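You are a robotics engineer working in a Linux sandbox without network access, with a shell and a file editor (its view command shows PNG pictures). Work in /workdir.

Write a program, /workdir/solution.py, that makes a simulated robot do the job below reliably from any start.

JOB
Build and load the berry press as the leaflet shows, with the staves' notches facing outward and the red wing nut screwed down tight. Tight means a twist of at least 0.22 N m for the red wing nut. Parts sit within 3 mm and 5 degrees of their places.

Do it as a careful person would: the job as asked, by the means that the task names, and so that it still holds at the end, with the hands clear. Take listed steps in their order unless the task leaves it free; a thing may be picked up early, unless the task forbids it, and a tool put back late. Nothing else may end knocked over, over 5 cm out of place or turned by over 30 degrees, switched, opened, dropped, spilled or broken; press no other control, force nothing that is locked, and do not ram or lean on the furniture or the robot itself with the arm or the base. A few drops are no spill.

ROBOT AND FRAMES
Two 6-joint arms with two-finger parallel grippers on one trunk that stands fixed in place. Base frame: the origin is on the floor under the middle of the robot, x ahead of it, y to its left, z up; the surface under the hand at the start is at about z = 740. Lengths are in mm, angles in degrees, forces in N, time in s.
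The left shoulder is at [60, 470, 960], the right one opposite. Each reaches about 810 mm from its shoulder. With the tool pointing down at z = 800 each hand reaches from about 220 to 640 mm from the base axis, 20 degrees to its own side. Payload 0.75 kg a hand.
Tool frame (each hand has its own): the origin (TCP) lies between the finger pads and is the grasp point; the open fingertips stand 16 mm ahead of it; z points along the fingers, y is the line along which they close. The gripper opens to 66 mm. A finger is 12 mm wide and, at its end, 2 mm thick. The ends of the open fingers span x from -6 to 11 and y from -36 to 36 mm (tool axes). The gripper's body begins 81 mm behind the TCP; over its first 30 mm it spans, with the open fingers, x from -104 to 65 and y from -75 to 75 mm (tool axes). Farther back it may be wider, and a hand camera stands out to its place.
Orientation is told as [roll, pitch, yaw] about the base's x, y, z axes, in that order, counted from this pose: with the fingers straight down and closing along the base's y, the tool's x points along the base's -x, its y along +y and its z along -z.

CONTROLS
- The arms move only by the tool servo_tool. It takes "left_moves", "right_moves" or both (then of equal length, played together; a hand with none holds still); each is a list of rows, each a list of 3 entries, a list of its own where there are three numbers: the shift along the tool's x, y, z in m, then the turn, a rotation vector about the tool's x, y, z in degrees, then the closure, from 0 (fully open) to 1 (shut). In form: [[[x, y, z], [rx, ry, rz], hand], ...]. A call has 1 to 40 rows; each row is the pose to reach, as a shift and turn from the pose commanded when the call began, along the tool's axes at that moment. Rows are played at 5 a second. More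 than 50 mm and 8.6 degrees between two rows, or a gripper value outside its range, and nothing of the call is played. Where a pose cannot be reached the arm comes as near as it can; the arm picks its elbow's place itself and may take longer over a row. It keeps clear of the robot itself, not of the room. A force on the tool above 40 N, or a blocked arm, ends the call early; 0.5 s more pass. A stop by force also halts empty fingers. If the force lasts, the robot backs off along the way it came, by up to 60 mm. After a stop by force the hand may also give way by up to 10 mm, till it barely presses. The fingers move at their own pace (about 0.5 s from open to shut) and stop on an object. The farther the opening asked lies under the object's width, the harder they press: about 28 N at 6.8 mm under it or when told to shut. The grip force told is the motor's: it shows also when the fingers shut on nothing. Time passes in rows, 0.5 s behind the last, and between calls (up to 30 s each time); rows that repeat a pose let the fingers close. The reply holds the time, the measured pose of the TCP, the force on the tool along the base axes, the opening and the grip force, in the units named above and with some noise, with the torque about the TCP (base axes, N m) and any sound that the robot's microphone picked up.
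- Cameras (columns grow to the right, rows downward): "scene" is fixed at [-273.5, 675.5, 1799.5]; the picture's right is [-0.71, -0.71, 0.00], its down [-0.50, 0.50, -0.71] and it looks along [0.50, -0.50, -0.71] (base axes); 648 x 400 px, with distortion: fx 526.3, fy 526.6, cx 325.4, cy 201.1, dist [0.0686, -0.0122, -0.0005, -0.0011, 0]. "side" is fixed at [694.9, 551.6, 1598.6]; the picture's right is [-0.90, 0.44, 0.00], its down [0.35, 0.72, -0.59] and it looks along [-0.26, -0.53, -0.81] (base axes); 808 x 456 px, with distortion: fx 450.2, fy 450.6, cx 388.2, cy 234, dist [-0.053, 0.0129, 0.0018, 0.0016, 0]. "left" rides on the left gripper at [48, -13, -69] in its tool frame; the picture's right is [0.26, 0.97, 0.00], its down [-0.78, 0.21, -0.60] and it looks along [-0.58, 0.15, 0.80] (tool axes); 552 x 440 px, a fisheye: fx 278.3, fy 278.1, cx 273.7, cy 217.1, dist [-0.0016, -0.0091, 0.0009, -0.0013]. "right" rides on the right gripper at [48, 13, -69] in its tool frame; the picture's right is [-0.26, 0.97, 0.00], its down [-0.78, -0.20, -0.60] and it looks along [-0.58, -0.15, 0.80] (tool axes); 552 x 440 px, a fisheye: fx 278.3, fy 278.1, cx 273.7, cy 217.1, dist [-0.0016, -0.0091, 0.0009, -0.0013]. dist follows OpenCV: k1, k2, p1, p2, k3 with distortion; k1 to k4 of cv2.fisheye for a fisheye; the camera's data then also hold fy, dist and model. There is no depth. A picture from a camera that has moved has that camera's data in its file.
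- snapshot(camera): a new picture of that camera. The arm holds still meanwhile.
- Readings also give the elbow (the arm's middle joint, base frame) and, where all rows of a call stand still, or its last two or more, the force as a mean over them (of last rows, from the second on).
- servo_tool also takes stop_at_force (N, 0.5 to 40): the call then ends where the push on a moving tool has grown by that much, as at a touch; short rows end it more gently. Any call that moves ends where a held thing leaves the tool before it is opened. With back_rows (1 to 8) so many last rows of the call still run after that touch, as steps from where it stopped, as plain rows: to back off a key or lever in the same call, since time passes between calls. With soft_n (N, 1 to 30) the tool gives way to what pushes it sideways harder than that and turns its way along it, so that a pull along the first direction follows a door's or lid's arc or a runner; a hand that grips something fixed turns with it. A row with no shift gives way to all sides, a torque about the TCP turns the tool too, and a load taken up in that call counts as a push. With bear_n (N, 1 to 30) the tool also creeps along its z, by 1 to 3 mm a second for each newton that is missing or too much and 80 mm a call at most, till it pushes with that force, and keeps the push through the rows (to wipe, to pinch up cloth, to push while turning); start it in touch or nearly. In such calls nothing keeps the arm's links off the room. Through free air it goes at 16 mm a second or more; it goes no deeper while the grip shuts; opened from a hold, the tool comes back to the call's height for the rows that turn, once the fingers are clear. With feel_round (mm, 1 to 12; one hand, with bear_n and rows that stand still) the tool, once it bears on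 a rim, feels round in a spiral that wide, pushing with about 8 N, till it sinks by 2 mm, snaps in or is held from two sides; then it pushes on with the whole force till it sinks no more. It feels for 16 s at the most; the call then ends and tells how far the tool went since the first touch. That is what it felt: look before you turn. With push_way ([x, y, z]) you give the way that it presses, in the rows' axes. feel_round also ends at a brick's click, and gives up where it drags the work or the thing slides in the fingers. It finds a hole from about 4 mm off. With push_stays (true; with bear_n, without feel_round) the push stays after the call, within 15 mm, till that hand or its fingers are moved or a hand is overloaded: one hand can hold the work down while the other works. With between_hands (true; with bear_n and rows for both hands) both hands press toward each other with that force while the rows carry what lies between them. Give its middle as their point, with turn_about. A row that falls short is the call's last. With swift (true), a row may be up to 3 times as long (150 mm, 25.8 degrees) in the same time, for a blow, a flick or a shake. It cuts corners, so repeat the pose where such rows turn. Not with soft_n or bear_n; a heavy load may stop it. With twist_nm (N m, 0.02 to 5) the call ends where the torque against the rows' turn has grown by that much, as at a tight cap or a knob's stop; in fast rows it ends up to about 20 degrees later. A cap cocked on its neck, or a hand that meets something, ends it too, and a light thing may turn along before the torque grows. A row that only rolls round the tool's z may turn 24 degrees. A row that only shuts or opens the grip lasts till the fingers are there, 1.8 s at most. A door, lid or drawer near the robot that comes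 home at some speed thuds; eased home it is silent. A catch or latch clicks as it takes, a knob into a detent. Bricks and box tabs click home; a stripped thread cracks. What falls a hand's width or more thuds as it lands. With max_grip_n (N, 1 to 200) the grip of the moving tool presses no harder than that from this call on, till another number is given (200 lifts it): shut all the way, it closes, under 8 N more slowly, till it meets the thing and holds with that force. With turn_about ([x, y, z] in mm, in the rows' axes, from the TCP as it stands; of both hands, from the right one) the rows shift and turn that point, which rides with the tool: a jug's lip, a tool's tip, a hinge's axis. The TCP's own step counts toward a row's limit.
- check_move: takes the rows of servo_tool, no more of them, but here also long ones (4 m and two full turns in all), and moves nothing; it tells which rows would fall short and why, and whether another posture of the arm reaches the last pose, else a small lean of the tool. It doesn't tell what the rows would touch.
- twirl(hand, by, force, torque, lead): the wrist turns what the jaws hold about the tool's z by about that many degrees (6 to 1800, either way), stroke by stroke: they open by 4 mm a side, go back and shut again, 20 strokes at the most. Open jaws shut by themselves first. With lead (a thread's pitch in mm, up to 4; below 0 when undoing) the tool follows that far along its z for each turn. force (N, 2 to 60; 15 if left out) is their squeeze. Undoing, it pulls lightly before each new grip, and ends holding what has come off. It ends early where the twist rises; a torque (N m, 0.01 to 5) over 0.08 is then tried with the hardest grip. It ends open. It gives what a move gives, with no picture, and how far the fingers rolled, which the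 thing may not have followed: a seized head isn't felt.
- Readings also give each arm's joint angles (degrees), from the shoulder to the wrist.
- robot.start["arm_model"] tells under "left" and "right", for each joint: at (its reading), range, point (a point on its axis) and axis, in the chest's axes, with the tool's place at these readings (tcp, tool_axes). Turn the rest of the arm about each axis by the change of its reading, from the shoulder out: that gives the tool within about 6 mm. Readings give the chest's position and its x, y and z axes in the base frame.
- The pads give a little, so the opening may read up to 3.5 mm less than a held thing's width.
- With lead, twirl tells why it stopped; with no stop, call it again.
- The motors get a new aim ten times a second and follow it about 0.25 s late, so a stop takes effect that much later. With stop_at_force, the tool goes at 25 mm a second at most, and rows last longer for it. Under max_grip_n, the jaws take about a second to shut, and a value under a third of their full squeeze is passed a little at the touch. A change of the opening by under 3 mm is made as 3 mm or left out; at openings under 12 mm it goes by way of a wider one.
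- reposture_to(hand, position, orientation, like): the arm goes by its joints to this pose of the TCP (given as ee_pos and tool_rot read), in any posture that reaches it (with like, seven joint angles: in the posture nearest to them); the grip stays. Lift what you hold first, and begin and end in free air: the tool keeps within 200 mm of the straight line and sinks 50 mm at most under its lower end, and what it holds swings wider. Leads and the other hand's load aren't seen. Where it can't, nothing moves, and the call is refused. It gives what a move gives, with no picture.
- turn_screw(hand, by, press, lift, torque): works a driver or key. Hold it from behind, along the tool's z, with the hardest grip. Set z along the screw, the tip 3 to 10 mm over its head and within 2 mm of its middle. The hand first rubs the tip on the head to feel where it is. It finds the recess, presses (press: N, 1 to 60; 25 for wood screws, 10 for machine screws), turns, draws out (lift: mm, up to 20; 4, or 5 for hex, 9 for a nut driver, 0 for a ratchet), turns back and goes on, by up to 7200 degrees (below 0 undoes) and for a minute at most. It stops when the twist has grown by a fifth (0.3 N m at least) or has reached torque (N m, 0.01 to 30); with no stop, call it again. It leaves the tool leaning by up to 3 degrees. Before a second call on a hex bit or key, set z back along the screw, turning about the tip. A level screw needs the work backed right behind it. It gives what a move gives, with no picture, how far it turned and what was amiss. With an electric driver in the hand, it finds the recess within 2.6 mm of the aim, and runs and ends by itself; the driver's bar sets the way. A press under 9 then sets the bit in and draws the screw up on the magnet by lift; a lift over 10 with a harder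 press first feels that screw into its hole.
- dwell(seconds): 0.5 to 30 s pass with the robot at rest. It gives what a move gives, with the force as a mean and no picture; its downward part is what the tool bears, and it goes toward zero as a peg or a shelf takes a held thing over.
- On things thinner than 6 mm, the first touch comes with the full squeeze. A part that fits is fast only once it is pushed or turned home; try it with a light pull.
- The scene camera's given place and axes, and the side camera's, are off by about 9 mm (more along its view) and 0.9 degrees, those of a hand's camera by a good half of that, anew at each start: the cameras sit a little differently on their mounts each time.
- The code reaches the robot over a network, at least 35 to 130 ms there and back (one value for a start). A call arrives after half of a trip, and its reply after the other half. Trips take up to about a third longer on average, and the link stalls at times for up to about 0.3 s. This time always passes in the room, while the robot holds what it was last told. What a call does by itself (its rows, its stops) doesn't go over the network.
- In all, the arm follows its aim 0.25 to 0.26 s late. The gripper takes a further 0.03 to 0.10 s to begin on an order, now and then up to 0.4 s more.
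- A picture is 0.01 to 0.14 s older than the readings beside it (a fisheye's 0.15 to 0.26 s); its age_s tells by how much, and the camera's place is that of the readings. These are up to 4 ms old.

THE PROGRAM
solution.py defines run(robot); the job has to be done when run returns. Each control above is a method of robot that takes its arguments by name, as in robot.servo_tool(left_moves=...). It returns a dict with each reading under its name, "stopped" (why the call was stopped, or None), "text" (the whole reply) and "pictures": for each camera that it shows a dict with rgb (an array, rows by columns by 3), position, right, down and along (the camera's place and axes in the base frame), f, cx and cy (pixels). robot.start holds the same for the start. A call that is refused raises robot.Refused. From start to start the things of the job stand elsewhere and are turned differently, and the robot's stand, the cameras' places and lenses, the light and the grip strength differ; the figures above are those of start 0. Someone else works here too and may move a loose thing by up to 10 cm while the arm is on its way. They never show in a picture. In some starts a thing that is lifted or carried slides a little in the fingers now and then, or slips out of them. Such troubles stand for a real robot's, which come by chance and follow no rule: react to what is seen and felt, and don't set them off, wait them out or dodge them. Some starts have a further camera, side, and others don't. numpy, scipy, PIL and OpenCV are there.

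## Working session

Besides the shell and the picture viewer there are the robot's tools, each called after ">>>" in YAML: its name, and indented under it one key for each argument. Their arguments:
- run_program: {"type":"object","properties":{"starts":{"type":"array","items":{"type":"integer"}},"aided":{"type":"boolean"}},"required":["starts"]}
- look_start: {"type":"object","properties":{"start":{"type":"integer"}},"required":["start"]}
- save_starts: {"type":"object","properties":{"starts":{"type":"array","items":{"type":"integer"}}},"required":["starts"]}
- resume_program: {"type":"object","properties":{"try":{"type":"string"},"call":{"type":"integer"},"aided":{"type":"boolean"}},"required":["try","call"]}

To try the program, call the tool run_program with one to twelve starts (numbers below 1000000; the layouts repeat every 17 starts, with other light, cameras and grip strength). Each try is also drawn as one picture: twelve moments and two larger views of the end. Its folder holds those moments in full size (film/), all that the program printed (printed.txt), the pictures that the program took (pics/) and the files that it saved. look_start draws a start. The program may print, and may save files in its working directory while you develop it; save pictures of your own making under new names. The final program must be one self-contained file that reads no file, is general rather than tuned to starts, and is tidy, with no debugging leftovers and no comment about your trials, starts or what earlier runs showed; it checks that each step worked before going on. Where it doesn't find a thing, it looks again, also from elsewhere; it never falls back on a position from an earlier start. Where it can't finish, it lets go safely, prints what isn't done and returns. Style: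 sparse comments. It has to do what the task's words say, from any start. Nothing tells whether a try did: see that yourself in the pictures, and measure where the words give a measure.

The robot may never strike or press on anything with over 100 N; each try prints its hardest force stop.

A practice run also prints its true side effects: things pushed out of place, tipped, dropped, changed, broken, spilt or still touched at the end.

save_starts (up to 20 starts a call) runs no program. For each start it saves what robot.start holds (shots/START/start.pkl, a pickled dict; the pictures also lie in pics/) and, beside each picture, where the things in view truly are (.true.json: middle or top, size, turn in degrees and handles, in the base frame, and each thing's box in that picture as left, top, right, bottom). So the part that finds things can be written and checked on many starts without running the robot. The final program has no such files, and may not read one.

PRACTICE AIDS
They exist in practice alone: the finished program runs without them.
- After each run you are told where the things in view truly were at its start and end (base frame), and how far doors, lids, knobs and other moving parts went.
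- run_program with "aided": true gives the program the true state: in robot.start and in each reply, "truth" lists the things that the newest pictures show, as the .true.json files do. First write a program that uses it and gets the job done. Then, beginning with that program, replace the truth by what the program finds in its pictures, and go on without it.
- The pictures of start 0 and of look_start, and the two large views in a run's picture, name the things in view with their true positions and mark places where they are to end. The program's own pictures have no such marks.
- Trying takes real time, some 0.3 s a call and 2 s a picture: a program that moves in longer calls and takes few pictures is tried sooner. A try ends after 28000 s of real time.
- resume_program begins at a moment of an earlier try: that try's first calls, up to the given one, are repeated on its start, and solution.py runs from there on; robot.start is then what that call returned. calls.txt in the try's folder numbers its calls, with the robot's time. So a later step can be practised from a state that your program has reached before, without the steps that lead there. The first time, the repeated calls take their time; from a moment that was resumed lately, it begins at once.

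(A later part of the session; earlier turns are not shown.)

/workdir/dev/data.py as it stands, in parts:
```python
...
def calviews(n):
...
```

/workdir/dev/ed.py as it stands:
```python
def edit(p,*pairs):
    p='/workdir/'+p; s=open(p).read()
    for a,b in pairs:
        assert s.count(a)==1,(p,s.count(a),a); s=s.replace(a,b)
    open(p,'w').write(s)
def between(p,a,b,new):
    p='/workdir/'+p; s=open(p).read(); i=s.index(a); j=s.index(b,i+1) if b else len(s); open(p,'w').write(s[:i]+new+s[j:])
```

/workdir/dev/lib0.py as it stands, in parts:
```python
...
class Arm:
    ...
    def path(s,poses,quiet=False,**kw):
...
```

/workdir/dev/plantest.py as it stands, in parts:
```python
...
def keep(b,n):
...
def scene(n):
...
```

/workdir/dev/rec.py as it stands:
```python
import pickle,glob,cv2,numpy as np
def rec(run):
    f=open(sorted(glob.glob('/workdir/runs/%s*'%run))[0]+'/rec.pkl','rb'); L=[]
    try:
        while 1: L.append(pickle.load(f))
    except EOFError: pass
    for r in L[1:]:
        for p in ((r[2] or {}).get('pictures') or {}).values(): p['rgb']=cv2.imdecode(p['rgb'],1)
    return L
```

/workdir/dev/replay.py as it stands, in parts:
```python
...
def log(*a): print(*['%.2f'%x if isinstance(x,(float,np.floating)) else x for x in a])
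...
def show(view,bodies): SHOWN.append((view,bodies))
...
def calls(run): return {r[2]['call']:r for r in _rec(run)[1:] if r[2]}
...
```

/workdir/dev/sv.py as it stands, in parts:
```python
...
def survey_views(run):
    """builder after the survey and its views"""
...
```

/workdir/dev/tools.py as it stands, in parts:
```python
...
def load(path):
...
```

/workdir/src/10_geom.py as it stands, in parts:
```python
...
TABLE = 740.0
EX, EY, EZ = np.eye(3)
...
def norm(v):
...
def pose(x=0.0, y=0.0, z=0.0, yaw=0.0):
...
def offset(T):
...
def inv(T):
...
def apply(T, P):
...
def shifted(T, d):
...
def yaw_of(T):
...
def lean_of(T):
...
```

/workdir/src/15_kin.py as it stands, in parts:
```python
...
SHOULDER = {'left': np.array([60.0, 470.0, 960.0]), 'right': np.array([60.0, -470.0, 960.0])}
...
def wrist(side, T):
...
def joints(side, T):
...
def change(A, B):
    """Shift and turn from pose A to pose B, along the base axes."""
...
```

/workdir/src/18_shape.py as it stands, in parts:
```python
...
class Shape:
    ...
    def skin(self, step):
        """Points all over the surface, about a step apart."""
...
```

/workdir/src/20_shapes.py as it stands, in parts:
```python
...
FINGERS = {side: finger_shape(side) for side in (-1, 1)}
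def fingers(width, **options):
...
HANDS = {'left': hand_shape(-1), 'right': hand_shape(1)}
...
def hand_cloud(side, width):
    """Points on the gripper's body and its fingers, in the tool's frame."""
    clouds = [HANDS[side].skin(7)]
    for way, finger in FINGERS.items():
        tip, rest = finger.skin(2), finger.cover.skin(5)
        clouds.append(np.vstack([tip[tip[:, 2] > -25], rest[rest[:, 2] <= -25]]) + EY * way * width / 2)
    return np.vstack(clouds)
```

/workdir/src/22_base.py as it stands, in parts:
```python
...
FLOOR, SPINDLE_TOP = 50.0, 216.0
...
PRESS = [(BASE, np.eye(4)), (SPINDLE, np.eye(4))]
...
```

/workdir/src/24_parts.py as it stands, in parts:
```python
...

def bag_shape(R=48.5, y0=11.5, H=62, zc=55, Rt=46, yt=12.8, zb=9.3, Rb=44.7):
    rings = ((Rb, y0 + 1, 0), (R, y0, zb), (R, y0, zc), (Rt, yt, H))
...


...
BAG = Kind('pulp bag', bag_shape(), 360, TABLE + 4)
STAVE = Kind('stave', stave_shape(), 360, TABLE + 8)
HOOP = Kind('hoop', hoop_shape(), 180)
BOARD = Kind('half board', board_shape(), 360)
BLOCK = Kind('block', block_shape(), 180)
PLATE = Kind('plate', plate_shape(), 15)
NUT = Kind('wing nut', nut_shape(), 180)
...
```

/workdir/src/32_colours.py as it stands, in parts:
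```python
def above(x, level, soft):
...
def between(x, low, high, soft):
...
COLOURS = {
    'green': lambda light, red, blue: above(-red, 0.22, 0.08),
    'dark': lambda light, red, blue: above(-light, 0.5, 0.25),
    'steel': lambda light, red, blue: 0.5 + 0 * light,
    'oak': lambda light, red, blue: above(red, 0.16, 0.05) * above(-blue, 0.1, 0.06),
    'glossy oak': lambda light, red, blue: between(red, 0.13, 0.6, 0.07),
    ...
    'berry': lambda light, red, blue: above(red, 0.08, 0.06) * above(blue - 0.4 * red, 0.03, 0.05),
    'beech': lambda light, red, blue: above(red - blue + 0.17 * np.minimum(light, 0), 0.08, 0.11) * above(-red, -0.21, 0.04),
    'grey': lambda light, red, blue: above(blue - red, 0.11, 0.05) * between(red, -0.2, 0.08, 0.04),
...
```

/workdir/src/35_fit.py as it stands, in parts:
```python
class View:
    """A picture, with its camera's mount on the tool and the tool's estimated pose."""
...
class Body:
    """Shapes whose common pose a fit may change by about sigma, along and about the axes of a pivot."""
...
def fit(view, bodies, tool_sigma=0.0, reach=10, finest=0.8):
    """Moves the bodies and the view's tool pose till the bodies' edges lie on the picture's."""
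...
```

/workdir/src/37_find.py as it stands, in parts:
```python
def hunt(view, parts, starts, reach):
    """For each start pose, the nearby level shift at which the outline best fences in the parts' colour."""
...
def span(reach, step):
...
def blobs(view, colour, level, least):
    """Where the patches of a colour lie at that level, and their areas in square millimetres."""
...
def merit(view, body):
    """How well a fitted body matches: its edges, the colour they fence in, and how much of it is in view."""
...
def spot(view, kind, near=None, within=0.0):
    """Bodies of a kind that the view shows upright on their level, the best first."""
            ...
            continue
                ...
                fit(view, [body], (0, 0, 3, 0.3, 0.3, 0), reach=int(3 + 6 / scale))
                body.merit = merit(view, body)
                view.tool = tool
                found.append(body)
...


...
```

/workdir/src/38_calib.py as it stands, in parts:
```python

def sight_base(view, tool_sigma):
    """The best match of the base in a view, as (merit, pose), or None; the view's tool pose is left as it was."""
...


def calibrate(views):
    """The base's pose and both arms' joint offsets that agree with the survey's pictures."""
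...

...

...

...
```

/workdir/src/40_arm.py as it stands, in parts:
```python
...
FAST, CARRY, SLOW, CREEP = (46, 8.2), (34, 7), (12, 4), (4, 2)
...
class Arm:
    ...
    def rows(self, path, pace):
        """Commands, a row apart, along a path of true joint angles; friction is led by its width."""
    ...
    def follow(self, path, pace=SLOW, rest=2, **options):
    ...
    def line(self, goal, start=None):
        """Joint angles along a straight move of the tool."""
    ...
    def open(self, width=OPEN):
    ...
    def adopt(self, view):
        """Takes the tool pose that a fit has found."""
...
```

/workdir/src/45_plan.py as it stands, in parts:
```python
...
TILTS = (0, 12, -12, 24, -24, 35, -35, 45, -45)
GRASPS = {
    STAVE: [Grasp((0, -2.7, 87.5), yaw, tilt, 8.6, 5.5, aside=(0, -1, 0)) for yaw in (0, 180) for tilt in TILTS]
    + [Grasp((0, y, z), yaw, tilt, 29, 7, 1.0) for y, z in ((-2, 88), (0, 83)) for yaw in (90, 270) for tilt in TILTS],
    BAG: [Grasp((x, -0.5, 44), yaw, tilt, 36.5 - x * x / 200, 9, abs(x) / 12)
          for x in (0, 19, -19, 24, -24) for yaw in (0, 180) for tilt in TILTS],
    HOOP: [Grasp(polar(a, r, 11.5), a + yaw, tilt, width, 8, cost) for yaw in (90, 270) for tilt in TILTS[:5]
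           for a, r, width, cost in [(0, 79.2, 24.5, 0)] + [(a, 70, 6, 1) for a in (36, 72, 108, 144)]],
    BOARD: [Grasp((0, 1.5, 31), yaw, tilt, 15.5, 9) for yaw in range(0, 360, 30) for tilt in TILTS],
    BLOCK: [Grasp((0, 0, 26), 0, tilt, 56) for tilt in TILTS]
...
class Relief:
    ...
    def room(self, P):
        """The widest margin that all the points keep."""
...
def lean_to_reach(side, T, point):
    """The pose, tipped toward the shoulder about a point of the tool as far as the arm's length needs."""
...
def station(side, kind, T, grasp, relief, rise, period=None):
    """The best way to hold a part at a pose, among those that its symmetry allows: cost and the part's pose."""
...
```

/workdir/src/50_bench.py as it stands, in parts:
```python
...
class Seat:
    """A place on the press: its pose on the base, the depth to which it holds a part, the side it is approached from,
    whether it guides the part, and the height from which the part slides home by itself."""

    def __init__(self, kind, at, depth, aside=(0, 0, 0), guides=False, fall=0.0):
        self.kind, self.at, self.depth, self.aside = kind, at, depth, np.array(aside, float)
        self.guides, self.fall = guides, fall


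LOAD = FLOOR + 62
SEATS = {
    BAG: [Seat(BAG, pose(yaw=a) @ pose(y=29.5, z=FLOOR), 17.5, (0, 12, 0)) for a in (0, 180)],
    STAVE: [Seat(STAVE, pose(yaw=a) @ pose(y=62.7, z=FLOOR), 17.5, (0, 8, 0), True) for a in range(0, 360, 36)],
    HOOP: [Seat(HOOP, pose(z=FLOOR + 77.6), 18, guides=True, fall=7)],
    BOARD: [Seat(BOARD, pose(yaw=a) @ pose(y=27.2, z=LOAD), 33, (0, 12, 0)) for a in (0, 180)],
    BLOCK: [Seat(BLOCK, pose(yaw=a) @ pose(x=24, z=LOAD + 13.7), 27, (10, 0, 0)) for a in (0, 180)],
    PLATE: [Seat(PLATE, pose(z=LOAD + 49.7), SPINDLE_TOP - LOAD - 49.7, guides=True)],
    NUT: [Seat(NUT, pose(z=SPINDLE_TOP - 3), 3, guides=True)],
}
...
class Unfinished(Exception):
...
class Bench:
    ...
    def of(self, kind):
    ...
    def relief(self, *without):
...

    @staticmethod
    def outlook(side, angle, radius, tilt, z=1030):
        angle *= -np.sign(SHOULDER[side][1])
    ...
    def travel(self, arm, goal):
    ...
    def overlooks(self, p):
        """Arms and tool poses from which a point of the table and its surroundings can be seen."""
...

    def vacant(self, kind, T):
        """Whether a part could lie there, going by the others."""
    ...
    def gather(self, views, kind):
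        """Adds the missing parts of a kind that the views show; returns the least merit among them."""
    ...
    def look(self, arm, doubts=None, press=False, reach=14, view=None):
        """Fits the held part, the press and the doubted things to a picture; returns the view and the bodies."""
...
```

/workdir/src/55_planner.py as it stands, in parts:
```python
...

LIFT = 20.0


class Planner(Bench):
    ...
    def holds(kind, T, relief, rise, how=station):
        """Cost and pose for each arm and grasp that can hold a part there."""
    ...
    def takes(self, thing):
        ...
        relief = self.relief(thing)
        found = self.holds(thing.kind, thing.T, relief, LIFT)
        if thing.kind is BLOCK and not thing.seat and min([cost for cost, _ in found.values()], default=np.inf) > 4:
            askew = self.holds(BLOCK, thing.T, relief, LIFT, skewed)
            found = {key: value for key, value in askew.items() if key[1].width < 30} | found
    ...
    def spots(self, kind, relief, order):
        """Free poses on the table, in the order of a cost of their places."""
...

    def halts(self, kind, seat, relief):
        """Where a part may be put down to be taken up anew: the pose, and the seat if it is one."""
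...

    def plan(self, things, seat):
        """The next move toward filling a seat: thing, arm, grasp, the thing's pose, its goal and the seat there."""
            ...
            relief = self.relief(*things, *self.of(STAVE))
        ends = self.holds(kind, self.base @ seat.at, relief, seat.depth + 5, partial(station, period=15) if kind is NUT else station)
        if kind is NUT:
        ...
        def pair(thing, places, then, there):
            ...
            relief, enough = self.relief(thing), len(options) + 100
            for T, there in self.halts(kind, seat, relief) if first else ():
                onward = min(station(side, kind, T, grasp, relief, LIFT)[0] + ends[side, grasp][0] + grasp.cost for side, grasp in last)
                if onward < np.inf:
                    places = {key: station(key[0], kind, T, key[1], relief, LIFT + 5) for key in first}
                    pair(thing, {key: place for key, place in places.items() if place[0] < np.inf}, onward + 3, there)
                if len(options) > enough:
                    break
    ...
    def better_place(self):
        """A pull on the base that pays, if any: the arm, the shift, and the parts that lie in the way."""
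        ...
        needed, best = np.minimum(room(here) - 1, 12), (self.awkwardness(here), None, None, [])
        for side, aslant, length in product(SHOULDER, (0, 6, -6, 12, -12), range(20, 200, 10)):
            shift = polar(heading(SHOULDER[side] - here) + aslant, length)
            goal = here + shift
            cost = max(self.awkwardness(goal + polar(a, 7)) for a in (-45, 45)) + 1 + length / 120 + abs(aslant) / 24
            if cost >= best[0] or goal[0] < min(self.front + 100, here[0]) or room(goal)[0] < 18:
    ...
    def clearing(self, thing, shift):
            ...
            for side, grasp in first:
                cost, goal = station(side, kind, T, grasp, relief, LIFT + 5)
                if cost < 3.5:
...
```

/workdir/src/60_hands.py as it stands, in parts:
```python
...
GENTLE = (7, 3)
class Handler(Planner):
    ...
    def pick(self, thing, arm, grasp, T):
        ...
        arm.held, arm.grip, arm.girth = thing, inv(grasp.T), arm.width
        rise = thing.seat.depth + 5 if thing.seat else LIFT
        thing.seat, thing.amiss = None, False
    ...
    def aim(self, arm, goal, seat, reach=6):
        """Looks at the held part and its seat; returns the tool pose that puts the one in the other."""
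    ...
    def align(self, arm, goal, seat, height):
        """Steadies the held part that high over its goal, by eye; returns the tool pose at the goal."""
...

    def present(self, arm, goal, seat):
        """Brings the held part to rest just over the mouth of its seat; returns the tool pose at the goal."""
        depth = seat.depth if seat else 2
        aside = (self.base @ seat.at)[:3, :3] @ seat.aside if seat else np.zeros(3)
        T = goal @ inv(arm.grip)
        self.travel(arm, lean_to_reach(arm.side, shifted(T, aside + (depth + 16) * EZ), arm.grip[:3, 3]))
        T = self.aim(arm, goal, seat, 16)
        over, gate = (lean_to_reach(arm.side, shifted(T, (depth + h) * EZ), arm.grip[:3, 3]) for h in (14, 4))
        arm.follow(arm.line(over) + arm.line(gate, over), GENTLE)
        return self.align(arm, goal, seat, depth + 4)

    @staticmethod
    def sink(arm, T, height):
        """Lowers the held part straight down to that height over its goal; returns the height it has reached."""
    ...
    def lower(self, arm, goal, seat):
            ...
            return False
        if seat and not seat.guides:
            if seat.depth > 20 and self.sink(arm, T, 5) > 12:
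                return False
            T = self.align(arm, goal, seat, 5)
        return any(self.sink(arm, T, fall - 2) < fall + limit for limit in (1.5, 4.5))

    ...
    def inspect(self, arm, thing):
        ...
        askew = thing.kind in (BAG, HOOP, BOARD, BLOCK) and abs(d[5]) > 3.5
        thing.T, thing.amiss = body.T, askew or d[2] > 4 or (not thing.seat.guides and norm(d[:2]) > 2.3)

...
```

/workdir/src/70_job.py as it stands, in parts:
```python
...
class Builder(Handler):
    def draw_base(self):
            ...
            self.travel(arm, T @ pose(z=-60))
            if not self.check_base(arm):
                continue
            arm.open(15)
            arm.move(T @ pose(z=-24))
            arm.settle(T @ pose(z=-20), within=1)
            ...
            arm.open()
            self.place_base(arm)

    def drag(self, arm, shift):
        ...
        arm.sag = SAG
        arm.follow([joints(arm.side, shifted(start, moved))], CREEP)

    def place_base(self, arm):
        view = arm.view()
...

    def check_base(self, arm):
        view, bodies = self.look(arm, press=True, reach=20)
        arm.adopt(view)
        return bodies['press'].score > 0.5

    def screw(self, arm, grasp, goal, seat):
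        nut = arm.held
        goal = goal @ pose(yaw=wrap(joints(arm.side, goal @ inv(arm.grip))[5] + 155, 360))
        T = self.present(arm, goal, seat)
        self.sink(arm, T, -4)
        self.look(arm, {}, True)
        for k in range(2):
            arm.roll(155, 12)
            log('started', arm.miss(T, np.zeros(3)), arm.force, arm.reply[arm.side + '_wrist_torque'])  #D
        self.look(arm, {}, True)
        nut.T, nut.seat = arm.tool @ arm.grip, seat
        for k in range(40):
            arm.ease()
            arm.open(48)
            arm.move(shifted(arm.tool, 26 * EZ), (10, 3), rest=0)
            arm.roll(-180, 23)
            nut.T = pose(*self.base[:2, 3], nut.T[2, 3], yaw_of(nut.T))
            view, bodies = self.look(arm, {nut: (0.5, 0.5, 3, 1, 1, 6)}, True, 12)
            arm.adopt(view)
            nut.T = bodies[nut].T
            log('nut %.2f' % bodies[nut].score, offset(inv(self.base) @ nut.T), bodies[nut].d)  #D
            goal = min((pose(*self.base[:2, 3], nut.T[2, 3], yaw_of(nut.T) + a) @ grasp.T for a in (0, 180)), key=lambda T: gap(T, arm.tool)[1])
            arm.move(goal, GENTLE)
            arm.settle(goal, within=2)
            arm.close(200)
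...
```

```bash
cd /workdir/dev; cat > /tmp/t4.py <<'E'
import sys; sys.path.insert(0,'/workdir/dev')
from sv import *
import data
R=np.vstack([np.load('/tmp/r1.npy'),np.load('/tmp/r2.npy')])
hard={0:(293,-447),3:(271,-545),6:(299,-343),7:(274,-505),11:(339,-378),14:(279,-351),2:(385,-214),16:(234,-478)}
K=[]
for n,p in hard.items():
    V=survey_views('018_start%d'%n)[1] if n>=9 else data.calviews(n)[0]
    r=R[(R[:,0]==n)&(np.hypot(R[:,2]-p[0],R[:,3]-p[1])<45)]
    for i in list(dict.fromkeys(r[np.argsort(-r[:,5])][:,1].astype(int)))[:2]:
        v=V[i]; K.append((n,p,i,v.pic,v.tool,v.mount,np.log(v.pic['rgb'][200,270]+10.)*0+0,v.tones))
pickle.dump(K,open('/workdir/tmp/hardboards.pkl','wb'))
E
python3 /tmp/t4.py; cat > /tmp/t5.py <<'E'
import sys; sys.path.insert(0,'/workdir/dev')
from sv import *
import replay
K=pickle.load(open('/workdir/tmp/hardboards.pkl','rb'))
M=[COLOURS['beech'],
 lambda light,red,blue: above(red-blue+0.17*np.minimum(light,0)+0.35*np.maximum(light,0),0.085,0.07)*above(-red,-0.21,0.04),
 lambda light,red,blue: above(red-blue+0.25*np.maximum(light,-0.3),0.07,0.07)*above(-red,-0.21,0.04),
 lambda light,red,blue: above(red-blue+0.17*np.minimum(light,0),0.06,0.06)*above(-red,-0.21,0.04)]
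L=[]
for n,p,i,pic,tool,mount,_,tones in K:
    o=[]
    for m in M:
        COLOURS['beech']=m; v=View(pic,tool,mount,own=fingers(66,held=True,seen=0)); v.tones=tones
        f=spot(v,BOARD,np.array([*p,740]),70)
        o.append('%4.0f %.2f %.2f |'%(yaw_of(f[0].T),f[0].score,f[0].merit) if f else '               |')
    print(n,i,*o)
E
python3 /tmp/t5.py
```

```text
0 7  -81 0.46 0.22 |  -73 0.76 0.51 |  -81 0.46 0.32 |  -81 0.46 0.32 |
0 6 -112 0.41 0.13 |  -74 0.50 0.19 |  -82 0.52 0.24 |  -82 0.51 0.20 |
3 6   90 0.65 0.18 |   87 0.78 0.30 |   87 0.56 0.17 |   91 0.62 0.19 |
3 7   92 0.54 0.15 |   92 0.58 0.22 |   92 0.56 0.19 |   92 0.54 0.17 |
6 8   81 0.54 0.21 |   80 0.59 0.41 |   80 0.58 0.40 |   81 0.57 0.33 |
6 7   86 0.53 0.19 |   78 0.62 0.30 |   86 0.54 0.29 |   86 0.53 0.27 |
7 6   36 0.68 0.09 |   31 0.79 0.18 |   36 0.73 0.19 |   30 0.73 0.11 |
7 7   29 0.55 0.11 |   36 0.65 0.20 |   36 0.65 0.20 |   36 0.64 0.15 |
11 27   -9 0.60 0.17 |   -9 0.69 0.48 |   -9 0.69 0.45 |   -9 0.64 0.29 |
11 26   -9 0.58 0.11 |   -9 0.66 0.40 |   -9 0.65 0.37 |   -3 0.52 0.19 |
14 27   91 0.52 0.07 |   93 0.65 0.33 |   93 0.65 0.32 |  100 0.52 0.18 |
14 8   87 0.46 0.07 |   97 0.51 0.26 |   97 0.51 0.27 |   87 0.47 0.12 |
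2 9  -82 0.75 0.29 |  -81 0.76 0.37 |  -79 0.61 0.36 |  -79 0.63 0.39 |
2 8  -83 0.73 0.48 |  -83 0.76 0.64 |  -83 0.76 0.64 |  -83 0.74 0.55 |
16 6  -74 0.79 0.47 |  -74 0.81 0.60 | -115 0.41 0.15 |  -74 0.79 0.48 |
16 7  -73 0.71 0.46 |  -73 0.73 0.56 |  -55 0.50 0.16 |  -73 0.72 0.48 |
```

```bash
cd /workdir; for r in 017_start5 018_start12 018_start0; do echo == $r; W=170 ./lg $r | grep -B5 -A6 'RECOVER.*dropped' | head -16; done; grep -l STOPPED runs/01[78]*/log.txt | xargs grep -c 'left the'
```

```text
== 017_start5
== 018_start12
[323 480] sight stave score 0.69 merit 0.28 [0.3 1 0 1.1 -0.5 -0.4] [-0.7 -1.8 0.9 0 -0.2 -0.1]
[324 482] settled [0.2 -0.7 -0.7 0 0.1 0.1]
[326 485] settled [0.5 -0.8 -0.5 -0.3 -0.6 0]
[327 486] gripped 7.40 8.60 25.30 [-0.4 0.8 0.7 0.3 0.6 0]
[329 490] STOPPED stopped in row 3 (left hand): the held thing left the tool; the commanded pose is now the measured one
[329 490] RECOVER stave held dropped [530.2 239.4 942.4] 0.00
[333 497] LOST stave [523.8 244.1 748]
[334 499] arrived [-0.8 0.7 2 0.1 -0.2 0.1]
[335 499] found stave [413.3 17.4 748 0 0 -113.4] 0.33
[335 499] plan stave 2 cost 1.8 21 [32, 31, 34, 17, 23, 23, 31, 0]
[335 499] move left 9 lean 0 [522.4 284.3 748] [342.7 23.5 790] True
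[336 503] arrived [-0.6 -1.4 -0.3 -0.2 0 0]
== 018_start0
[134 202] sight pulp bag score 0.78 merit 0.64 [3.3 0.2 0 0 0 1] [-0.1 1.5 7.1 -0.4 -0.1 0]
[135 204] settled [0.7 0.9 1.9 0.3 -0.1 0]
[136 206] settled [-1.3 0.3 -1.2 0.1 0 -0.1]
[137 207] gripped 35.60 33.62 16.00 [1.1 -1.2 -0.1 0.1 -0.2 0]
[139 211] STOPPED stopped in row 5 (right hand): the held thing left the tool; the commanded pose is now the measured one
[139 211] RECOVER pulp bag held dropped [333.8 -144.3 888.3] 0.00
[143 218] LOST pulp bag [333.2 -170.2 744]
[144 220] arrived [-0.1 0.9 5.2 0.7 -0.4 -0.1]
[145 220] found pulp bag [441.4 -149.7 744 0 0 124.2] 0.42
[145 220] plan pulp bag 1 cost 8.6 10 [82]
[145 220] move right 86 lean 35 [441.4 -149.7 744] [304.1 64.8 790] True
[146 224] arrived [1.1 1.2 0.2 -0.1 -0.2 -0.2]
runs/017_start0/log.txt:0
runs/017_start5/log.txt:2
runs/017_start6/log.txt:0
runs/018_start0/log.txt:1
runs/018_start11/log.txt:0
runs/018_start12/log.txt:1
```

```bash
cd /workdir; W=170 ./lg 017_start5 | grep -B3 -A3 'left the' | head -24; cd dev; python3 cl.py 018_start12 326 333 | cut -c1-200; python3 cl.py 018_start0 136 141 | cut -c1-200; python3 - <<'E'
import sys; sys.path.insert(0,'/workdir/dev')
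from replay import *
for run,c in (('018_start12',329),('018_start0',139)):
    n,kw,o=calls(run)[c]; print(o['text'][:700]); rows=[v for k,v in kw.items() if 'moves' in k][0]; print([np.round(np.array(r[0])*1000).tolist() for r in rows[:7]])
E
```

```text
[265 399] settled [0 -0.5 1 -0.1 0 0]
[266 400] settled [0.3 0 -0.1 0.1 0 0.1]
[267 402] gripped 7.60 8.60 21.90 [-0.2 0 0 -0.2 0 -0.1]
[268 404] STOPPED stopped in row 6 (left hand): the held thing left the tool; the commanded pose is now the measured one
[268 404] Traceback (most recent call last):
<run_path>.Slipped: stopped in row 6 (left hand): the held thing left the tool; the commanded pose is now the measured one
[268 404] END real 457
326 485 l servo 2 rows to 1 0 -9 | -0 -0 -0 | 0.79  -> 524.0 244.4 842.8 | -3 4 -83 F -6 3 -0 T -0.13 -0.18 0.00 w 13.8 0.0 
327 486 l servo 3 rows to 0 0 0 | 0 0 0 | 1.00 {'max_grip_n': 200} -> 524.1 244.4 843.0 | -3 4 -83 F -4 2 0 T -0.11 -0.20 0.04 w 7.4 25.3 
328 488 l servo 5 rows to 1 0 -29 | -1 -0 -0 | 1.00  -> 523.6 245.1 860.1 | -4 4 -83 F 2 -0 -6 T -0.11 -0.25 0.00 w 7.4 25.3 
329 490 l servo 20 rows to -187 -215 -40 | -2 -1 -71 | 1.00  -> 522.1 245.9 941.4 | -4 4 -82 F 8 -3 4 T 0.09 0.22 0.06 w 0.0 19.6 stopped in row 3 (left hand): the held thing left the tool; 
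330 490 l repos   -> 522.2 245.8 941.4 | -4 4 -82 F -7 4 -3 T -0.13 -0.21 -0.01 w 0.0 19.9 
331 493 l servo 8 rows to 2 -2 -39 | -1 -1 -0 | 1.00  -> 523.2 245.4 971.6 | -4 4 -82 F -2 1 -6 T -0.14 -0.22 -0.01 w 0.0 19.9 
332 494 l servo 5 rows to 2 -1 -26 | 1 1 -0 | 1.00  -> 521.8 245.8 1010.5 | -4 4 -82 F -17 8 -6 T -0.18 -0.24 0.03 w 0.0 19.5 
333 497 l servo 3 rows to 0 0 0 | 0 0 0 | 0.00 {'max_grip_n': 200} -> 520.9 246.2 1010.5 | -4 4 -82 F 2 -1 1 T 0.11 0.21 -0.01 w 65.6 0.1 
136 206 r servo 6 rows to 0 -1 26 | 0 -0 0 | 0.35  -> 337.3 -163.6 788.3 | 0 35 89 F 8 11 -4 T -0.20 0.15 -0.10 w 42.8 0.0 
137 207 r servo 3 rows to 0 0 0 | 0 0 0 | 1.00 {'max_grip_n': 18} -> 337.0 -164.5 787.0 | -0 35 89 F 3 6 1 T 0.01 0.12 -0.07 w 35.6 16.0 
138 209 r servo 4 rows to 11 -2 -19 | 0 -0 -0 | 1.00  -> 338.2 -165.6 805.9 | -0 35 89 F 2 4 -8 T 0.20 -0.13 0.09 w 35.6 16.6 
139 211 r servo 27 rows to -119 54 -147 | -89 -2 138 | 1.00  -> 330.1 -147.8 882.4 | -5 28 75 F 1 2 0 T 0.07 0.01 -0.04 w 0.0 7.0 stopped in row 5 (right hand): the held thing left the tool;
140 212 r repos   -> 329.7 -147.7 882.4 | -5 28 75 F 0 1 -1 T -0.26 0.04 -0.02 w 0.0 7.1 
141 214 r servo 8 rows to 15 -4 -34 | 0 -1 0 | 1.00  -> 330.6 -145.4 911.0 | -5 28 75 F 1 0 -6 T 0.27 -0.10 0.07 w 0.0 6.4 
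clock: 489.6
left_ee_pos: [522.1, 245.9, 941.4]
left_tool_rot: [-3.5, 4.2, -82.4]
left_force: [7.6, -3.3, 4.0]
left_wrist_torque: [0.09, 0.22, 0.06]
left_gripper_width: 0.0
left_grasp_force: 19.6
left_joint angles: [26.5, 38.2, 0.0, 55.5, -1.5, 91.7, -55.8]
left_elbow: [268.0, 367.1, 1159.2]
right_ee_pos: [309.3, -510.0, 1066.8]
right_tool_rot: [-0.2, -0.2, -14.3]
right_force: [0.0, 0.6, 0.0]
right_wrist_torque: [0.01, 0.0, 0.04]
right_gripper_width: 65.6
right_grasp_force: 0.1
right_joint angles: [-9.0, -20.3, 0.0, 109.4, -0.2, 90.8, 5.3]
right_elbow: [12.8, -462.9, 1262.0]
left joints allow a turn about the tool's z of: [120.0, -230.0]
chest position: [0.0, -0.0, 960.2]
chest axes: [[1.0, 
[[2.0, -1.0, -26.0], [5.0, -3.0, -58.0], [7.0, -5.0, -90.0], [8.0, -6.0, -113.0], [-5.0, -15.0, -128.0], [-27.0, -30.0, -129.0], [-48.0, -46.0, -129.0]]
clock: 211.0
left_ee_pos: [306.9, 513.9, 1065.7]
left_tool_rot: [-0.7, 0.5, 9.4]
left_force: [-0.7, 0.9, -0.1]
left_wrist_torque: [0.02, 0.03, 0.0]
left_gripper_width: 65.5
left_grasp_force: 0.0
left_joint angles: [-10.7, -20.1, 0.0, 109.5, 0.7, 91.2, -1.3]
left_elbow: [13.9, 461.1, 1262.0]
right_ee_pos: [330.1, -147.8, 882.4]
right_tool_rot: [-5.1, 28.1, 75.3]
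right_force: [0.9, 1.7, 0.4]
right_wrist_torque: [0.07, 0.01, -0.04]
right_gripper_width: 0.0
right_grasp_force: 7.0
right_joint angles: [56.4, 35.5, 0.0, 76.4, -13.6, 93.4, -17.9]
right_elbow: [183.1, -284.9, 1170.0]
right joints allow a turn about the tool's z of: [190.0, -150.0]
chest position: [-0.1, -0.0, 960.0]
chest axes: [[1.0
[[17.0, -1.0, -25.0], [36.0, -1.0, -53.0], [32.0, 3.0, -63.0], [27.0, 8.0, -72.0], [23.0, 13.0, -80.0], [18.0, 18.0, -87.0], [14.0, 23.0, -92.0]]
```

```bash
cd /workdir/dev; cat > /tmp/e1.py <<'E'
import sys; sys.path.insert(0,'/workdir/dev')
from ed import *
# C
edit('src/32_colours.py',("above(red - blue + 0.17 * np.minimum(light, 0), 0.08, 0.11)","above(red - blue + np.maximum(0.17 * light, 0.35 * light), 0.085, 0.07)"))
edit('src/37_find.py',("body.merit = merit(view, body)\n","body.merit = merit(view, body) + max(0, body.score - 0.55)\n"))
# F
edit('src/24_parts.py',("R=48.5, y0=11.5, H=62, zc=55, Rt=46, yt=12.8, zb=9.3, Rb=44.7","R=47.7, y0=10.7, H=59.1, zc=52, Rt=45.4, yt=12.1, zb=10.1, Rb=44.4"))
edit('src/45_plan.py',("abs(x) / 12)","(x / 14) ** 2)"),("tilt, 15.5, 9)","tilt, 15, 9)"))
# E
edit('src/55_planner.py',("(0, 6, -6, 12, -12)","span(24, 6)"),("abs(aslant) / 24","(aslant / 14) ** 2"))
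# B
edit('src/20_shapes.py',('''    """Points on the gripper's body and its fingers, in the tool's frame."""
    clouds = [HANDS[side].skin(7)]
    for way, finger in FINGERS.items():
        tip, rest = finger.skin(2), finger.cover.skin(5)
        clouds.append(np.vstack([tip[tip[:, 2] > -25], rest[rest[:, 2] <= -25]]) + EY * way * width / 2)
''','''    """Points on the gripper's body and its fingers, in the tool's frame; a narrow gap between the fingers counts as solid."""
    clouds = [HANDS[side].skin(7)]
    for way, finger in FINGERS.items():
        tip, rest = finger.skin(2), finger.cover.skin(5)
        points = np.vstack([tip[tip[:, 2] > -25], rest[rest[:, 2] <= -25]])
        clouds.append(points + EY * way * width / 2)
    if width < 26:
        clouds.append(points[::3] * [1, 0, 1])
'''))
edit('src/50_bench.py',('''    """A place on the press: its pose on the base, the depth to which it holds a part, the side it is approached from,
    whether it guides the part, and the height from which the part slides home by itself."""

    def __init__(self, kind, at, depth, aside=(0, 0, 0), guides=False, fall=0.0):
        self.kind, self.at, self.depth, self.aside = kind, at, depth, np.array(aside, float)
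        self.guides, self.fall = guides, fall
''','''    """A place on the press: its pose on the base and the depth to which it holds a part.

    The part comes from `aside` to the `mouth`, is steadied again at the height `pause` unless the seat guides it,
    and slides home by itself from the height `fall`.
    """

    def __init__(self, kind, at, depth, aside=(0, 0), mouth=(0, 0), pause=None, fall=0.0):
        self.kind, self.at, self.depth = kind, at, depth
        self.aside, self.mouth, self.pause, self.fall = pose(*aside), pose(*mouth), pause, fall
'''),
("17.5, (0, 12, 0))","17.5, (0, 12), pause=5)"),("17.5, (0, 8, 0), True)","17.5, (0, 8))"),("18, guides=True, fall=7","18, fall=7"),
("pose(y=27.2, z=LOAD), 33, (0, 12, 0))","pose(y=27.5, z=LOAD), 33, (0, 12), (0, -1.2), 17)"),("27, (10, 0, 0))","27, (10, 0), (2, 0), 5)"),
("LOAD - 49.7, guides=True)","LOAD - 49.7)"),("3, guides=True)","3)"))
between('src/60_hands.py','    def present(','    @staticmethod\n    def sink','''    def present(self, arm, goal, seat):
        """Brings the held part to rest just over the mouth of its seat; returns the tool pose under it at the goal's level."""
        depth, start = 2, goal
        if seat:
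            frame = self.base @ seat.at
            depth, start, goal = seat.depth, *(frame @ shift @ inv(frame) @ goal for shift in (seat.aside, seat.mouth))
        self.travel(arm, lean_to_reach(arm.side, shifted(start @ inv(arm.grip), (depth + 16) * EZ), arm.grip[:3, 3]))
        T = self.aim(arm, goal, seat, 16)
        over, gate = (lean_to_reach(arm.side, shifted(T, (depth + h) * EZ), arm.grip[:3, 3]) for h in (14, 4))
        arm.follow(arm.line(over) + arm.line(gate, over), GENTLE)
        return self.align(arm, goal, seat, depth + 4)

''')
edit('src/60_hands.py',('''        if seat and not seat.guides:
            if seat.depth > 20 and self.sink(arm, T, 5) > 12:
                return False
            T = self.align(arm, goal, seat, 5)
''','''        if seat and seat.pause:
            if seat.depth > seat.pause + 13 and self.sink(arm, T, seat.pause) > seat.pause + 7:
                return False
            T = self.align(arm, goal, seat, seat.pause)
'''),("(not thing.seat.guides and norm(d[:2]) > 2.3)","(bool(thing.seat.pause) and norm(d[:2]) > 2.3)"))
# A
between('src/38_calib.py','def sight_base','def calibrate','''def sight_base(view, tool_sigma, facing=None):
    """The best match of the base in a view, as (merit, pose), or None; the view's tool pose is left as it was."""
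    tool, best = view.tool, None
    yaws, turns = (range(0, 120, 12), (0, 120, 240)) if facing is None else ([facing], [0])
    for p, _, scale in blobs(view, 'green', TABLE + FLOOR, 7000):
        found = hunt(view, PRESS[:1], [pose(p[0], p[1], TABLE, yaw) for yaw in yaws], 40 / scale)
        found = found and hunt(view, PRESS[:1], [found[0][1] @ pose(yaw=yaw) for yaw in span(12, 4)], 12 / scale)
        for yaw in turns if found and found[0][0] > 0.1 else ():
            body = Body(PRESS, found[0][1] @ pose(yaw=yaw), (12, 12, 0, 0, 0, 3))
            fit(view, [body], tool_sigma, reach=16)
            view.tool = tool
            if body.score > 0.55 and (best is None or body.score > best[1].score):
                best = (found[0][0] * body.score, body)
    return best and (best[0], best[1].T)


''')
between('src/70_job.py','    def place_base','    def screw','')
edit('src/70_job.py',("            if not self.check_base(arm):\n                continue\n","            if not self.check_base(arm):\n                self.find_base()\n                continue\n"),
("            self.place_base(arm)\n","            if not self.place_base(arm):\n                self.find_base()\n"),
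("        arm.follow([joints(arm.side, shifted(start, moved))], CREEP)\n","        arm.follow([joints(arm.side, shifted(start, moved))], CREEP)\n        self.base = shifted(self.base, moved)\n"))
edit('src/50_bench.py',("    def vacant(self",'''    def check_base(self, arm):
        view, bodies = self.look(arm, press=True, reach=20)
        arm.adopt(view)
        return bodies['press'].score > 0.5

    def place_base(self, arm):
        """Measures where the base has been shifted to, and takes along what is seated on it; False if it isn't seen."""
        view, steady = arm.view(), (1, 1, 3, 0.5, 0.5, 0.3)
        found = sight_base(view, steady, yaw_of(self.base))
        body = Body(PRESS, found[1] if found else self.base, (8, 8, 0, 0, 0, 3))
        fit(view, [body], steady, 10 if found else 24)
        log('place base %.2f' % body.score, bool(found), change(self.base, body.T))  #D
        show(view, {'press': body})  #D
        if body.score < 0.55:
            return False
        for thing in self.things:
            thing.T = body.T @ inv(self.base) @ thing.T if thing.seat else thing.T
        self.base = body.T
        arm.adopt(view)
        return True

    def find_base(self):
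        for arm, goal in self.overlooks(self.base[:3, 3]):
            self.travel(arm, goal)
            if self.place_base(arm):
                return
        raise Unfinished('the press base was not found again')

    def vacant(self'''))
E
python3 /tmp/e1.py; cd /workdir; python3 build.py; cd dev; cat > /tmp/t6.py <<'E'
import sys; sys.path.insert(0,'/workdir/dev')
from replay import *
from plantest import keep
from sv import survey_views
import replay,sv
for n in range(9,17):
    b,V=survey_views('018_start%d'%n); b.things,b.fixtures=[],[]
    m=[b.gather(V,k) for k in (HOOP, STAVE, BAG, NUT, PLATE, BLOCK, BOARD)]
    keep(b,n); print(n,len(V),np.round(m,2)*100,flush=True)
E
python3 /tmp/t6.py | grep -v '^found\|^group'
```

```text
1832 lines
9 28 [ 85.  64.  98. 100.  77. 100.  74.]
10 12 [80. 53. 68. 91. 74. 79. 82.]
11 28 [ 85.  56.  99. 100.  68.  97.  65.]
12 12 [84. 35. 76. 89. 74. 83. 68.]
13 12 [ 82.  70.  84. 100.  74. 100.  82.]
14 28 [84. 46. 97. 90. 70. 88. 50.]
15 12 [92. 77. 88. 94. 74. 92. 84.]
16 12 [74. 54. 85. 80. 63. 86. 86.]
```

```bash
cd /workdir/dev; for n in 3 6 7 0; do rm ../tmp/scenes/$n.pkl; done; (python3 plantest.py 0 1 2 3 4 5 6 7 8 > /tmp/o1 2>&1 &); python3 plantest.py 9 10 11 12 13 14 15 16; sleep 45; cat /tmp/o1
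```

```text
9 ['l40'] awk 105.3>7.0 D 494/721 |p bag l24 l35 |stave l0 l0 l0 l0 l0 l0 l0 l0 l0 l12 |hoop l0 |board r0> l12 r0> l12 |block r12> l0 r24> l12 |plate r12> l0 |g nut r0> l0 18s
10 ['hoop', 'l119'] awk 105.8>4.0 D 492/633 |p bag r24 r35 |stave l0 l0 l0 l0 l0 l0 l0 l0 l0 l0 |hoop l0 |board r12> l12 r24 |block r24 r35> l0 |plate r24 |g nut r12> l0 20s
11 ['l20'] awk 105.1>7.0 D 494/700 |p bag r0> l24 r0> l12 |stave l0 l0 l0 l0 l0 l0 l0 l0 l0 l0 |hoop l0 |board r0> l12 r35 |block l35 r12> l12 |plate r45 |g nut r0> l0 18s
12 ['l70'] awk 105.7>4.2 D 495/636 |p bag r24 r35 |stave l12T> l0 l0 l0 l0 l0 l0 l12 l0 l35 l24 |hoop l0 |board r12> l12 r24 |block l0 r24> l0 |plate r24 |g nut r12> l0 22s
13 ['block', 'l130'] awk 106.1>7.0 D 493/715 |p bag l35 r0> l12 |stave l0 l0 l0 l0 l0 l0 l0 l0 l0 l0 |hoop l0 |board r35 r12> l24 |block l0 r35> l0 |plate r35> l0 |g nut r0> l0 33s
14 ['l30', 'r100'] awk 105.2>0.1 D 493/571 |p bag r12 r12> l12 |stave l0 l0 l0 l0 l0 l0 l0 l0 l0 l0 |hoop l0 |board r24 r12 |block r12 r35> r12 |plate r12 |g nut r35> l0 17s
15 ['l30'] awk 105.2>6.0 D 492/666 |p bag r24 r0> l12 |stave l0 l0 l0 l0 l0 l0 l0 l0 l0 l0 |hoop l0 |board FAIL r35 |block l24 r45 |plate r35 |g nut r12> l0 18s
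16 ['l90'] awk 105.2>0.0 D 491/560 |p bag r24 r35 |stave l0 l0 l0 l0 l0 l0 l0 l0 l0 l0 |hoop l0 |board r24 r12 |block r0 l35> r12 |plate r12 |g nut r24> l0 14s
0 ['l70'] awk 105.6>2.0 D 489/601 |p bag r24 r0> l12 |stave l0 l0 l0 l0 l0 l0 l0 l0 l0 l12 |hoop l0 |board r12> l35 r12 |block r12 r24 |plate r24 |g nut r12> l0 24s
1 ['block', 'l170'] awk 106.5>7.0 D 488/692 |p bag r35 r35 |stave l12T> l0 l12T> l0 l12T> l0 l12T> l0 l12T> l0 l0 l0 l0 l0 l0 |hoop l0 |board r12> l24 r35 |block l12 r0> l0 |plate r45 |g nut r0> l0 25s
2 ['l20'] awk 105.1>7.0 D 492/762 |p bag l24 l35 |stave l0 l0 l0 l0 l0 l0 l0 l0 l0 l0 |hoop l0 |board r12> l12 r12> l12 |block r24> l0 r35> l0 |plate r12> l0 |g nut r12> l0 20s
3 ['l120'] awk 105.3>1.8 D 507/567 |p bag r12 r35 |stave l12 l0 l0 l0 l12 l12 l24 l24 l35 l45 |hoop l0 |board r24 r12 |block r12 r45 |plate r12 |g nut r35> l0 13s
4 ['l60'] awk 105.5>7.0 D 488/733 |p bag l24 l35 |stave l0 l0 l0 l0 l0 l0 l0 l0 l0 l0 |hoop l0 |board r0> l12 r0> l12 |block r12> l0 r24> l0 |plate r0> l0 |g nut r12> l0 20s
5 [] awk 7.0>7.0 D 446/715 |p bag l12 r35 |stave l0 l0 l0 l0 l0 l0 l0 l0 l0 l0 |hoop l0 |board r12> l24 r0> l24 |block r45 r12> l12 |plate r35> l0 |g nut r0> l0 18s
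6 ['l70'] awk 105.6>4.9 D 492/648 |p bag r24 l35 |stave l0 l0 l0 l0 l0 l0 l0 l0 l0 l0 |hoop l0 |board r0> l12 r12> l12 |block r24 r35 |plate r35 |g nut FAIL 14s
7 ['hoop', 'l100'] awk 105.0>0.0 D 494/564 |p bag r24 r35 |stave l0 l0 l0 l0 l0 l0 l0 l0 l0 l0 |hoop l0 |board r24 r12 |block r12 l35 |plate r12 |g nut r35> l0 9s
```

```bash
cd /workdir/dev; cat > /tmp/t7.py <<'E'
import sys; sys.path.insert(0,'/workdir/dev'); sys.argv=sys.argv[:1]
from plantest import *
b=scene(15); side,s,h=b.better_place(); b.base=shifted(b.base,s); print(offset(b.base))
for kind in (BAG,STAVE,HOOP):
    for t,seat in zip(b.of(kind),SEATS[kind]): t.T,t.seat=b.base@seat.at,seat
rel=b.relief()
for seat in SEATS[BOARD]:
    e=b.holds(BOARD,b.base@seat.at,rel,38); print(norm(((b.base@seat.at)[:3,3]-SHOULDER['left'])[:2]),[(k[0][0],GRASPS[BOARD].index(k[1])//9*30,TILTS[GRASPS[BOARD].index(k[1])%9],round(v[0],1)) for k,v in e.items()])
seat=max(SEATS[BOARD],key=lambda s:norm((b.base@s.at)[:3,3]-SHOULDER['left']))
for i,g in enumerate(GRASPS[BOARD]):
    T=b.base@seat.at@g.T; P=apply(T,hand_cloud('left',g.opening)); r=rel.room(P)
    if r and i%9<5: print(i//9*30,TILTS[i%9],r,'%.0f'%norm(wrist('left',shifted(T,38*EZ))),joints('left',T).round())
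print(len(b.of(BOARD)))
E
python3 /tmp/t7.py; W=120 ../lg 017_start6 'found'
```

```text
[393.4 107.2 740.   -0.   -0.  -95.9]
513.6444554748717 [('l', 60, 12, np.float64(2.4)), ('l', 90, 12, np.float64(1.4)), ('l', 120, 12, np.float64(2.3)), ('l', 120, 24, np.float64(2.7)), ('l', 120, 35, np.float64(7.8)), ('l', 150, 24, np.float64(3.8)), ('l', 270, -12, np.float64(2.7)), ('l', 300, -24, np.float64(3.0)), ('l', 300, -35, np.float64(4.9)), ('l', 330, -24, np.float64(6.9)), ('l', 330, -35, np.float64(4.6))]
472.51101442544 [('l', 30, 24, np.float64(4.2)), ('l', 60, 12, np.float64(2.8)), ('l', 60, 24, np.float64(3.2)), ('l', 60, 35, np.float64(8.8)), ('l', 90, 12, np.float64(1.8)), ('l', 90, 24, np.float64(2.2)), ('l', 90, 35, np.float64(3.6)), ('l', 90, 45, np.float64(8.4)), ('l', 120, 12, np.float64(2.4)), ('l', 120, 24, np.float64(2.8)), ('l', 120, 35, np.float64(7.5)), ('l', 150, 24, np.float64(3.7)), ('l', 210, -35, np.float64(8.2)), ('l', 240, -24, np.float64(2.7)), ('l', 240, -35, np.float64(5.3)), ('l', 270, -12, np.float64(3.2)), ('l', 270, -24, np.float64(2.0)), ('l', 270, -35, np.float64(3.5)), ('l', 270, -45, np.float64(5.5)), ('l', 300, -24, np.float64(2.9)), ('l', 300, -35, np.float64(4.6)), ('l', 300, -45, np.float64(8.6)), ('l', 330, -24, np.float64(7.0)), ('l', 330, -35, np.float64(7.7)), ('r', 120, 35, np.float64(7.8)), ('r', 300, -35, np.float64(4.8)), ('r', 300, -45, np.float64(8.4)), ('r', 330, -35, np.float64(7.4))]
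30 24 1.5 616 [-48.  68.  11.   8. 123.  21.]
60 12 4.5 585 [-44.  48.  48.  -2.  96.  -9.]
60 24 4.5 620 [-44.  68.  11.  -4. 124. -10.]
90 12 7.5 576 [-42.  45.  53.  -7.  91. -36.]
90 24 7.5 604 [-40.  58.  32. -14. 110. -36.]
120 12 4.5 558 [-41.  40.  62. -11.  83. -63.]
120 24 4.5 572 [-37.  46.  55. -21.  92. -59.]
150 24 3 529 [-35.  36.  73. -25.  73. -82.]
210 -24 1.5 611 [ -48.   62.   24.    8.  117. -160.]
240 -24 4.5 614 [-44.  66.  14.  -4. 123. 170.]
270 -12 4.5 570 [-43.  44.  56.  -7.  90. 144.]
270 -24 7.5 599 [-40.  55.  37. -14. 108. 144.]
300 -24 4.5 569 [-37.  45.  56. -21.  91. 120.]
330 -24 1.5 530 [-36.  36.  73. -25.  73.  97.]
2
[30 33] found hoop [357.9 322.3 740 0 0 71.7] 0.64
[30 33] found wing nut [267.3 -446.7 740 0 0 14.1] 0.73
[30 33] found plate [623.8 -349.4 740 0 0 0] 0.67
[30 33] found block [507.4 -126 740 0 0 49.5] 0.71
[30 33] found block [607.9 -203 740 0 0 12.1] 0.70
[30 33] found half board [502.5 -265.7 740 0 0 -177] 0.54
[64 92] found hoop [362.3 318.2 740 0 0 72.3] 0.65
[64 92] found wing nut [267.9 -448.9 740 0 0 14.3] 0.73
[64 92] found plate [622 -349.7 740 0 0 -6] 0.66
[64 92] found block [605.3 -201.1 740 0 0 10.4] 0.73
[64 92] found block [505.3 -127.5 740 0 0 49.9] 0.71
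[64 92] found half board [499.1 -267.3 740 0 0 -177.3] 0.58
[64 92] found half board [299.6 -344 740 0 0 77] 0.22
```

```bash
cd /workdir/dev; cat >> /tmp/t7.py <<'E'
print([(t.kind.name,t.T[:2,3].round().tolist()) for t in b.things+b.fixtures if not t.seat], b.front)
t=b.of(BOARD)[0]; rel=b.relief(t)
S=[T for T,_ in b.halts(BOARD,seat,rel)]; print(len(S),[(T[:2,3].tolist(),round(yaw_of(T))) for T in S[:12]])
E
python3 /tmp/t7.py | tail -2 | cut -c1-900; cat top.py | head -30
```

```text
[('wing nut', [547.0, -313.0]), ('plate', [511.0, -179.0]), ('block', [665.0, -99.0]), ('block', [619.0, 126.0]), ('half board', [294.0, -276.0]), ('half board', [409.0, -308.0]), ('rack', [571.0, 385.0]), ('tray', [375.0, -124.0])] 260.0
835 [([492.4758553362817, 0.0], 0), ([492.4758553362817, 0.0], 45), ([492.4758553362817, 0.0], 90), ([492.4758553362817, 0.0], -135), ([512.4758553362817, 0.0], 0), ([512.4758553362817, 0.0], 45), ([512.4758553362817, 0.0], 90), ([512.4758553362817, 0.0], 135), ([512.4758553362817, 0.0], -135), ([492.4758553362817, -20.0], 90), ([492.4758553362817, -20.0], 180), ([492.4758553362817, -20.0], -45)]
from plantest import *
def top(b,label='',s=.36):
    a=np.full((int(560*s),int(1400*s),3),255,np.uint8); px=lambda P:np.c_[(700-P[:,1])*s,(720-P[:,0])*s].astype(int)
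    def dots(P,c):
        for u,v in px(P):
            if 0<=v<a.shape[0] and 0<=u<a.shape[1]: a[v,u]=c
    cv2.line(a,(0,int((720-b.front)*s)),(999,int((720-b.front)*s)),(150,150,150))
    for t in b.fixtures: dots(t.points()[::3],(210,210,210))
    dots(apply(b.base,np.vstack([BASE.skin(3),SPOUT.skin(3)])),(0,160,0)); dots(b.walls,(255,0,0))
    for t in b.things: dots(t.points()[::3],{NUT:(0,0,255),BOARD:(0,200,255),BLOCK:(20,50,90),PLATE:(120,120,120),BAG:(150,0,150),HOOP:(0,90,0),STAVE:(50,130,200)}[t.kind])
    for S in SHOULDER.values():
        for r in (570,): cv2.circle(a,tuple(px(S[None])[0].tolist()),int(r*s),(200,120,120))
    cv2.putText(a,label,(4,14),0,.5,(0,0,0)); return a
if __name__=='__main__':
    L=[]
    for n in map(int,sys.argv[1:]):
        b=scene(n)
        for _ in range(6):
            side,s,h=b.better_place()
            if s is None: break
            if h: h[0].T=b.clearing(h[0],s)[4]
            else: b.base=shifted(b.base,s)
        L.append(top(b,str(n)))
    out(L,2)
```

```bash
cd /workdir/dev; cat > /tmp/e2.py <<'E'
import sys; sys.path.insert(0,'/workdir/dev')
from ed import *
between('src/55_planner.py','    def halts','    def plan','''    def halts(self, thing, seat, relief):
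        """Where a part may be put down to be taken up anew: the pose, and the seat if it is one."""
        for other in SEATS[thing.kind]:
            if other is not seat and all(t.seat is not other for t in self.things):
                yield self.base @ other.at, other
        if thing.kind is not STAVE or lean_of(thing.T) > 30:
            for T in self.spots(thing.kind, relief, lambda p: max(norm((p - s)[:2]) for s in SHOULDER.values())):
                yield T, None

''')
edit('src/55_planner.py',("LIFT = 20.0\n","def clearance(seat):\n    \"\"\"How far a part has to rise to be free.\"\"\"\n    return seat.depth + 5 if seat else 20\n"),
("self.holds(thing.kind, thing.T, relief, LIFT)","self.holds(thing.kind, thing.T, relief, clearance(thing.seat))"),
("self.holds(BLOCK, thing.T, relief, LIFT, skewed)","self.holds(BLOCK, thing.T, relief, clearance(None), skewed)"),
("relief, seat.depth + 5, partial","relief, clearance(seat), partial"),
('''            for T, there in self.halts(kind, seat, relief) if first else ():
                onward = min(station(side, kind, T, grasp, relief, LIFT)[0] + ends[side, grasp][0] + grasp.cost for side, grasp in last)
                if onward < np.inf:
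                    places = {key: station(key[0], kind, T, key[1], relief, LIFT + 5) for key in first}
                    pair(thing, {key: place for key, place in places.items() if place[0] < np.inf}, onward + 3, there)
''','''            for T, there in self.halts(thing, seat, relief) if first else ():
                rise = clearance(there)
                onward = min(station(side, kind, T, grasp, relief, rise)[0] + ends[side, grasp][0] + grasp.cost for side, grasp in last)
                if onward < np.inf:
                    places = {key: station(key[0], kind, T, key[1], relief, rise) for key in (picks[thing] if there else first)}
                    extra = 7 if there and there.pause else 3
                    pair(thing, {key: place for key, place in places.items() if place[0] < np.inf}, onward + extra, there)
'''),("grasp, relief, LIFT + 5)","grasp, relief, clearance(None))"))
edit('src/60_hands.py',("rise = thing.seat.depth + 5 if thing.seat else LIFT","rise = clearance(thing.seat)"))
E
python3 /tmp/e2.py; grep -n LIFT ../src/*; cd ..; python3 build.py; cd dev; python3 plantest.py 15 & python3 top.py 3 15; wait
```

```text
1839 lines
15 ['l30'] awk 105.2>6.0 D 492/666 |p bag r24 r0> l12 |stave l0 l0 l0 l0 l0 l0 l0 l0 l0 l0 |hoop l0 |board r35> l12 r35 |block l24 r45 |plate r35 |g nut r12> l0 14s
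```

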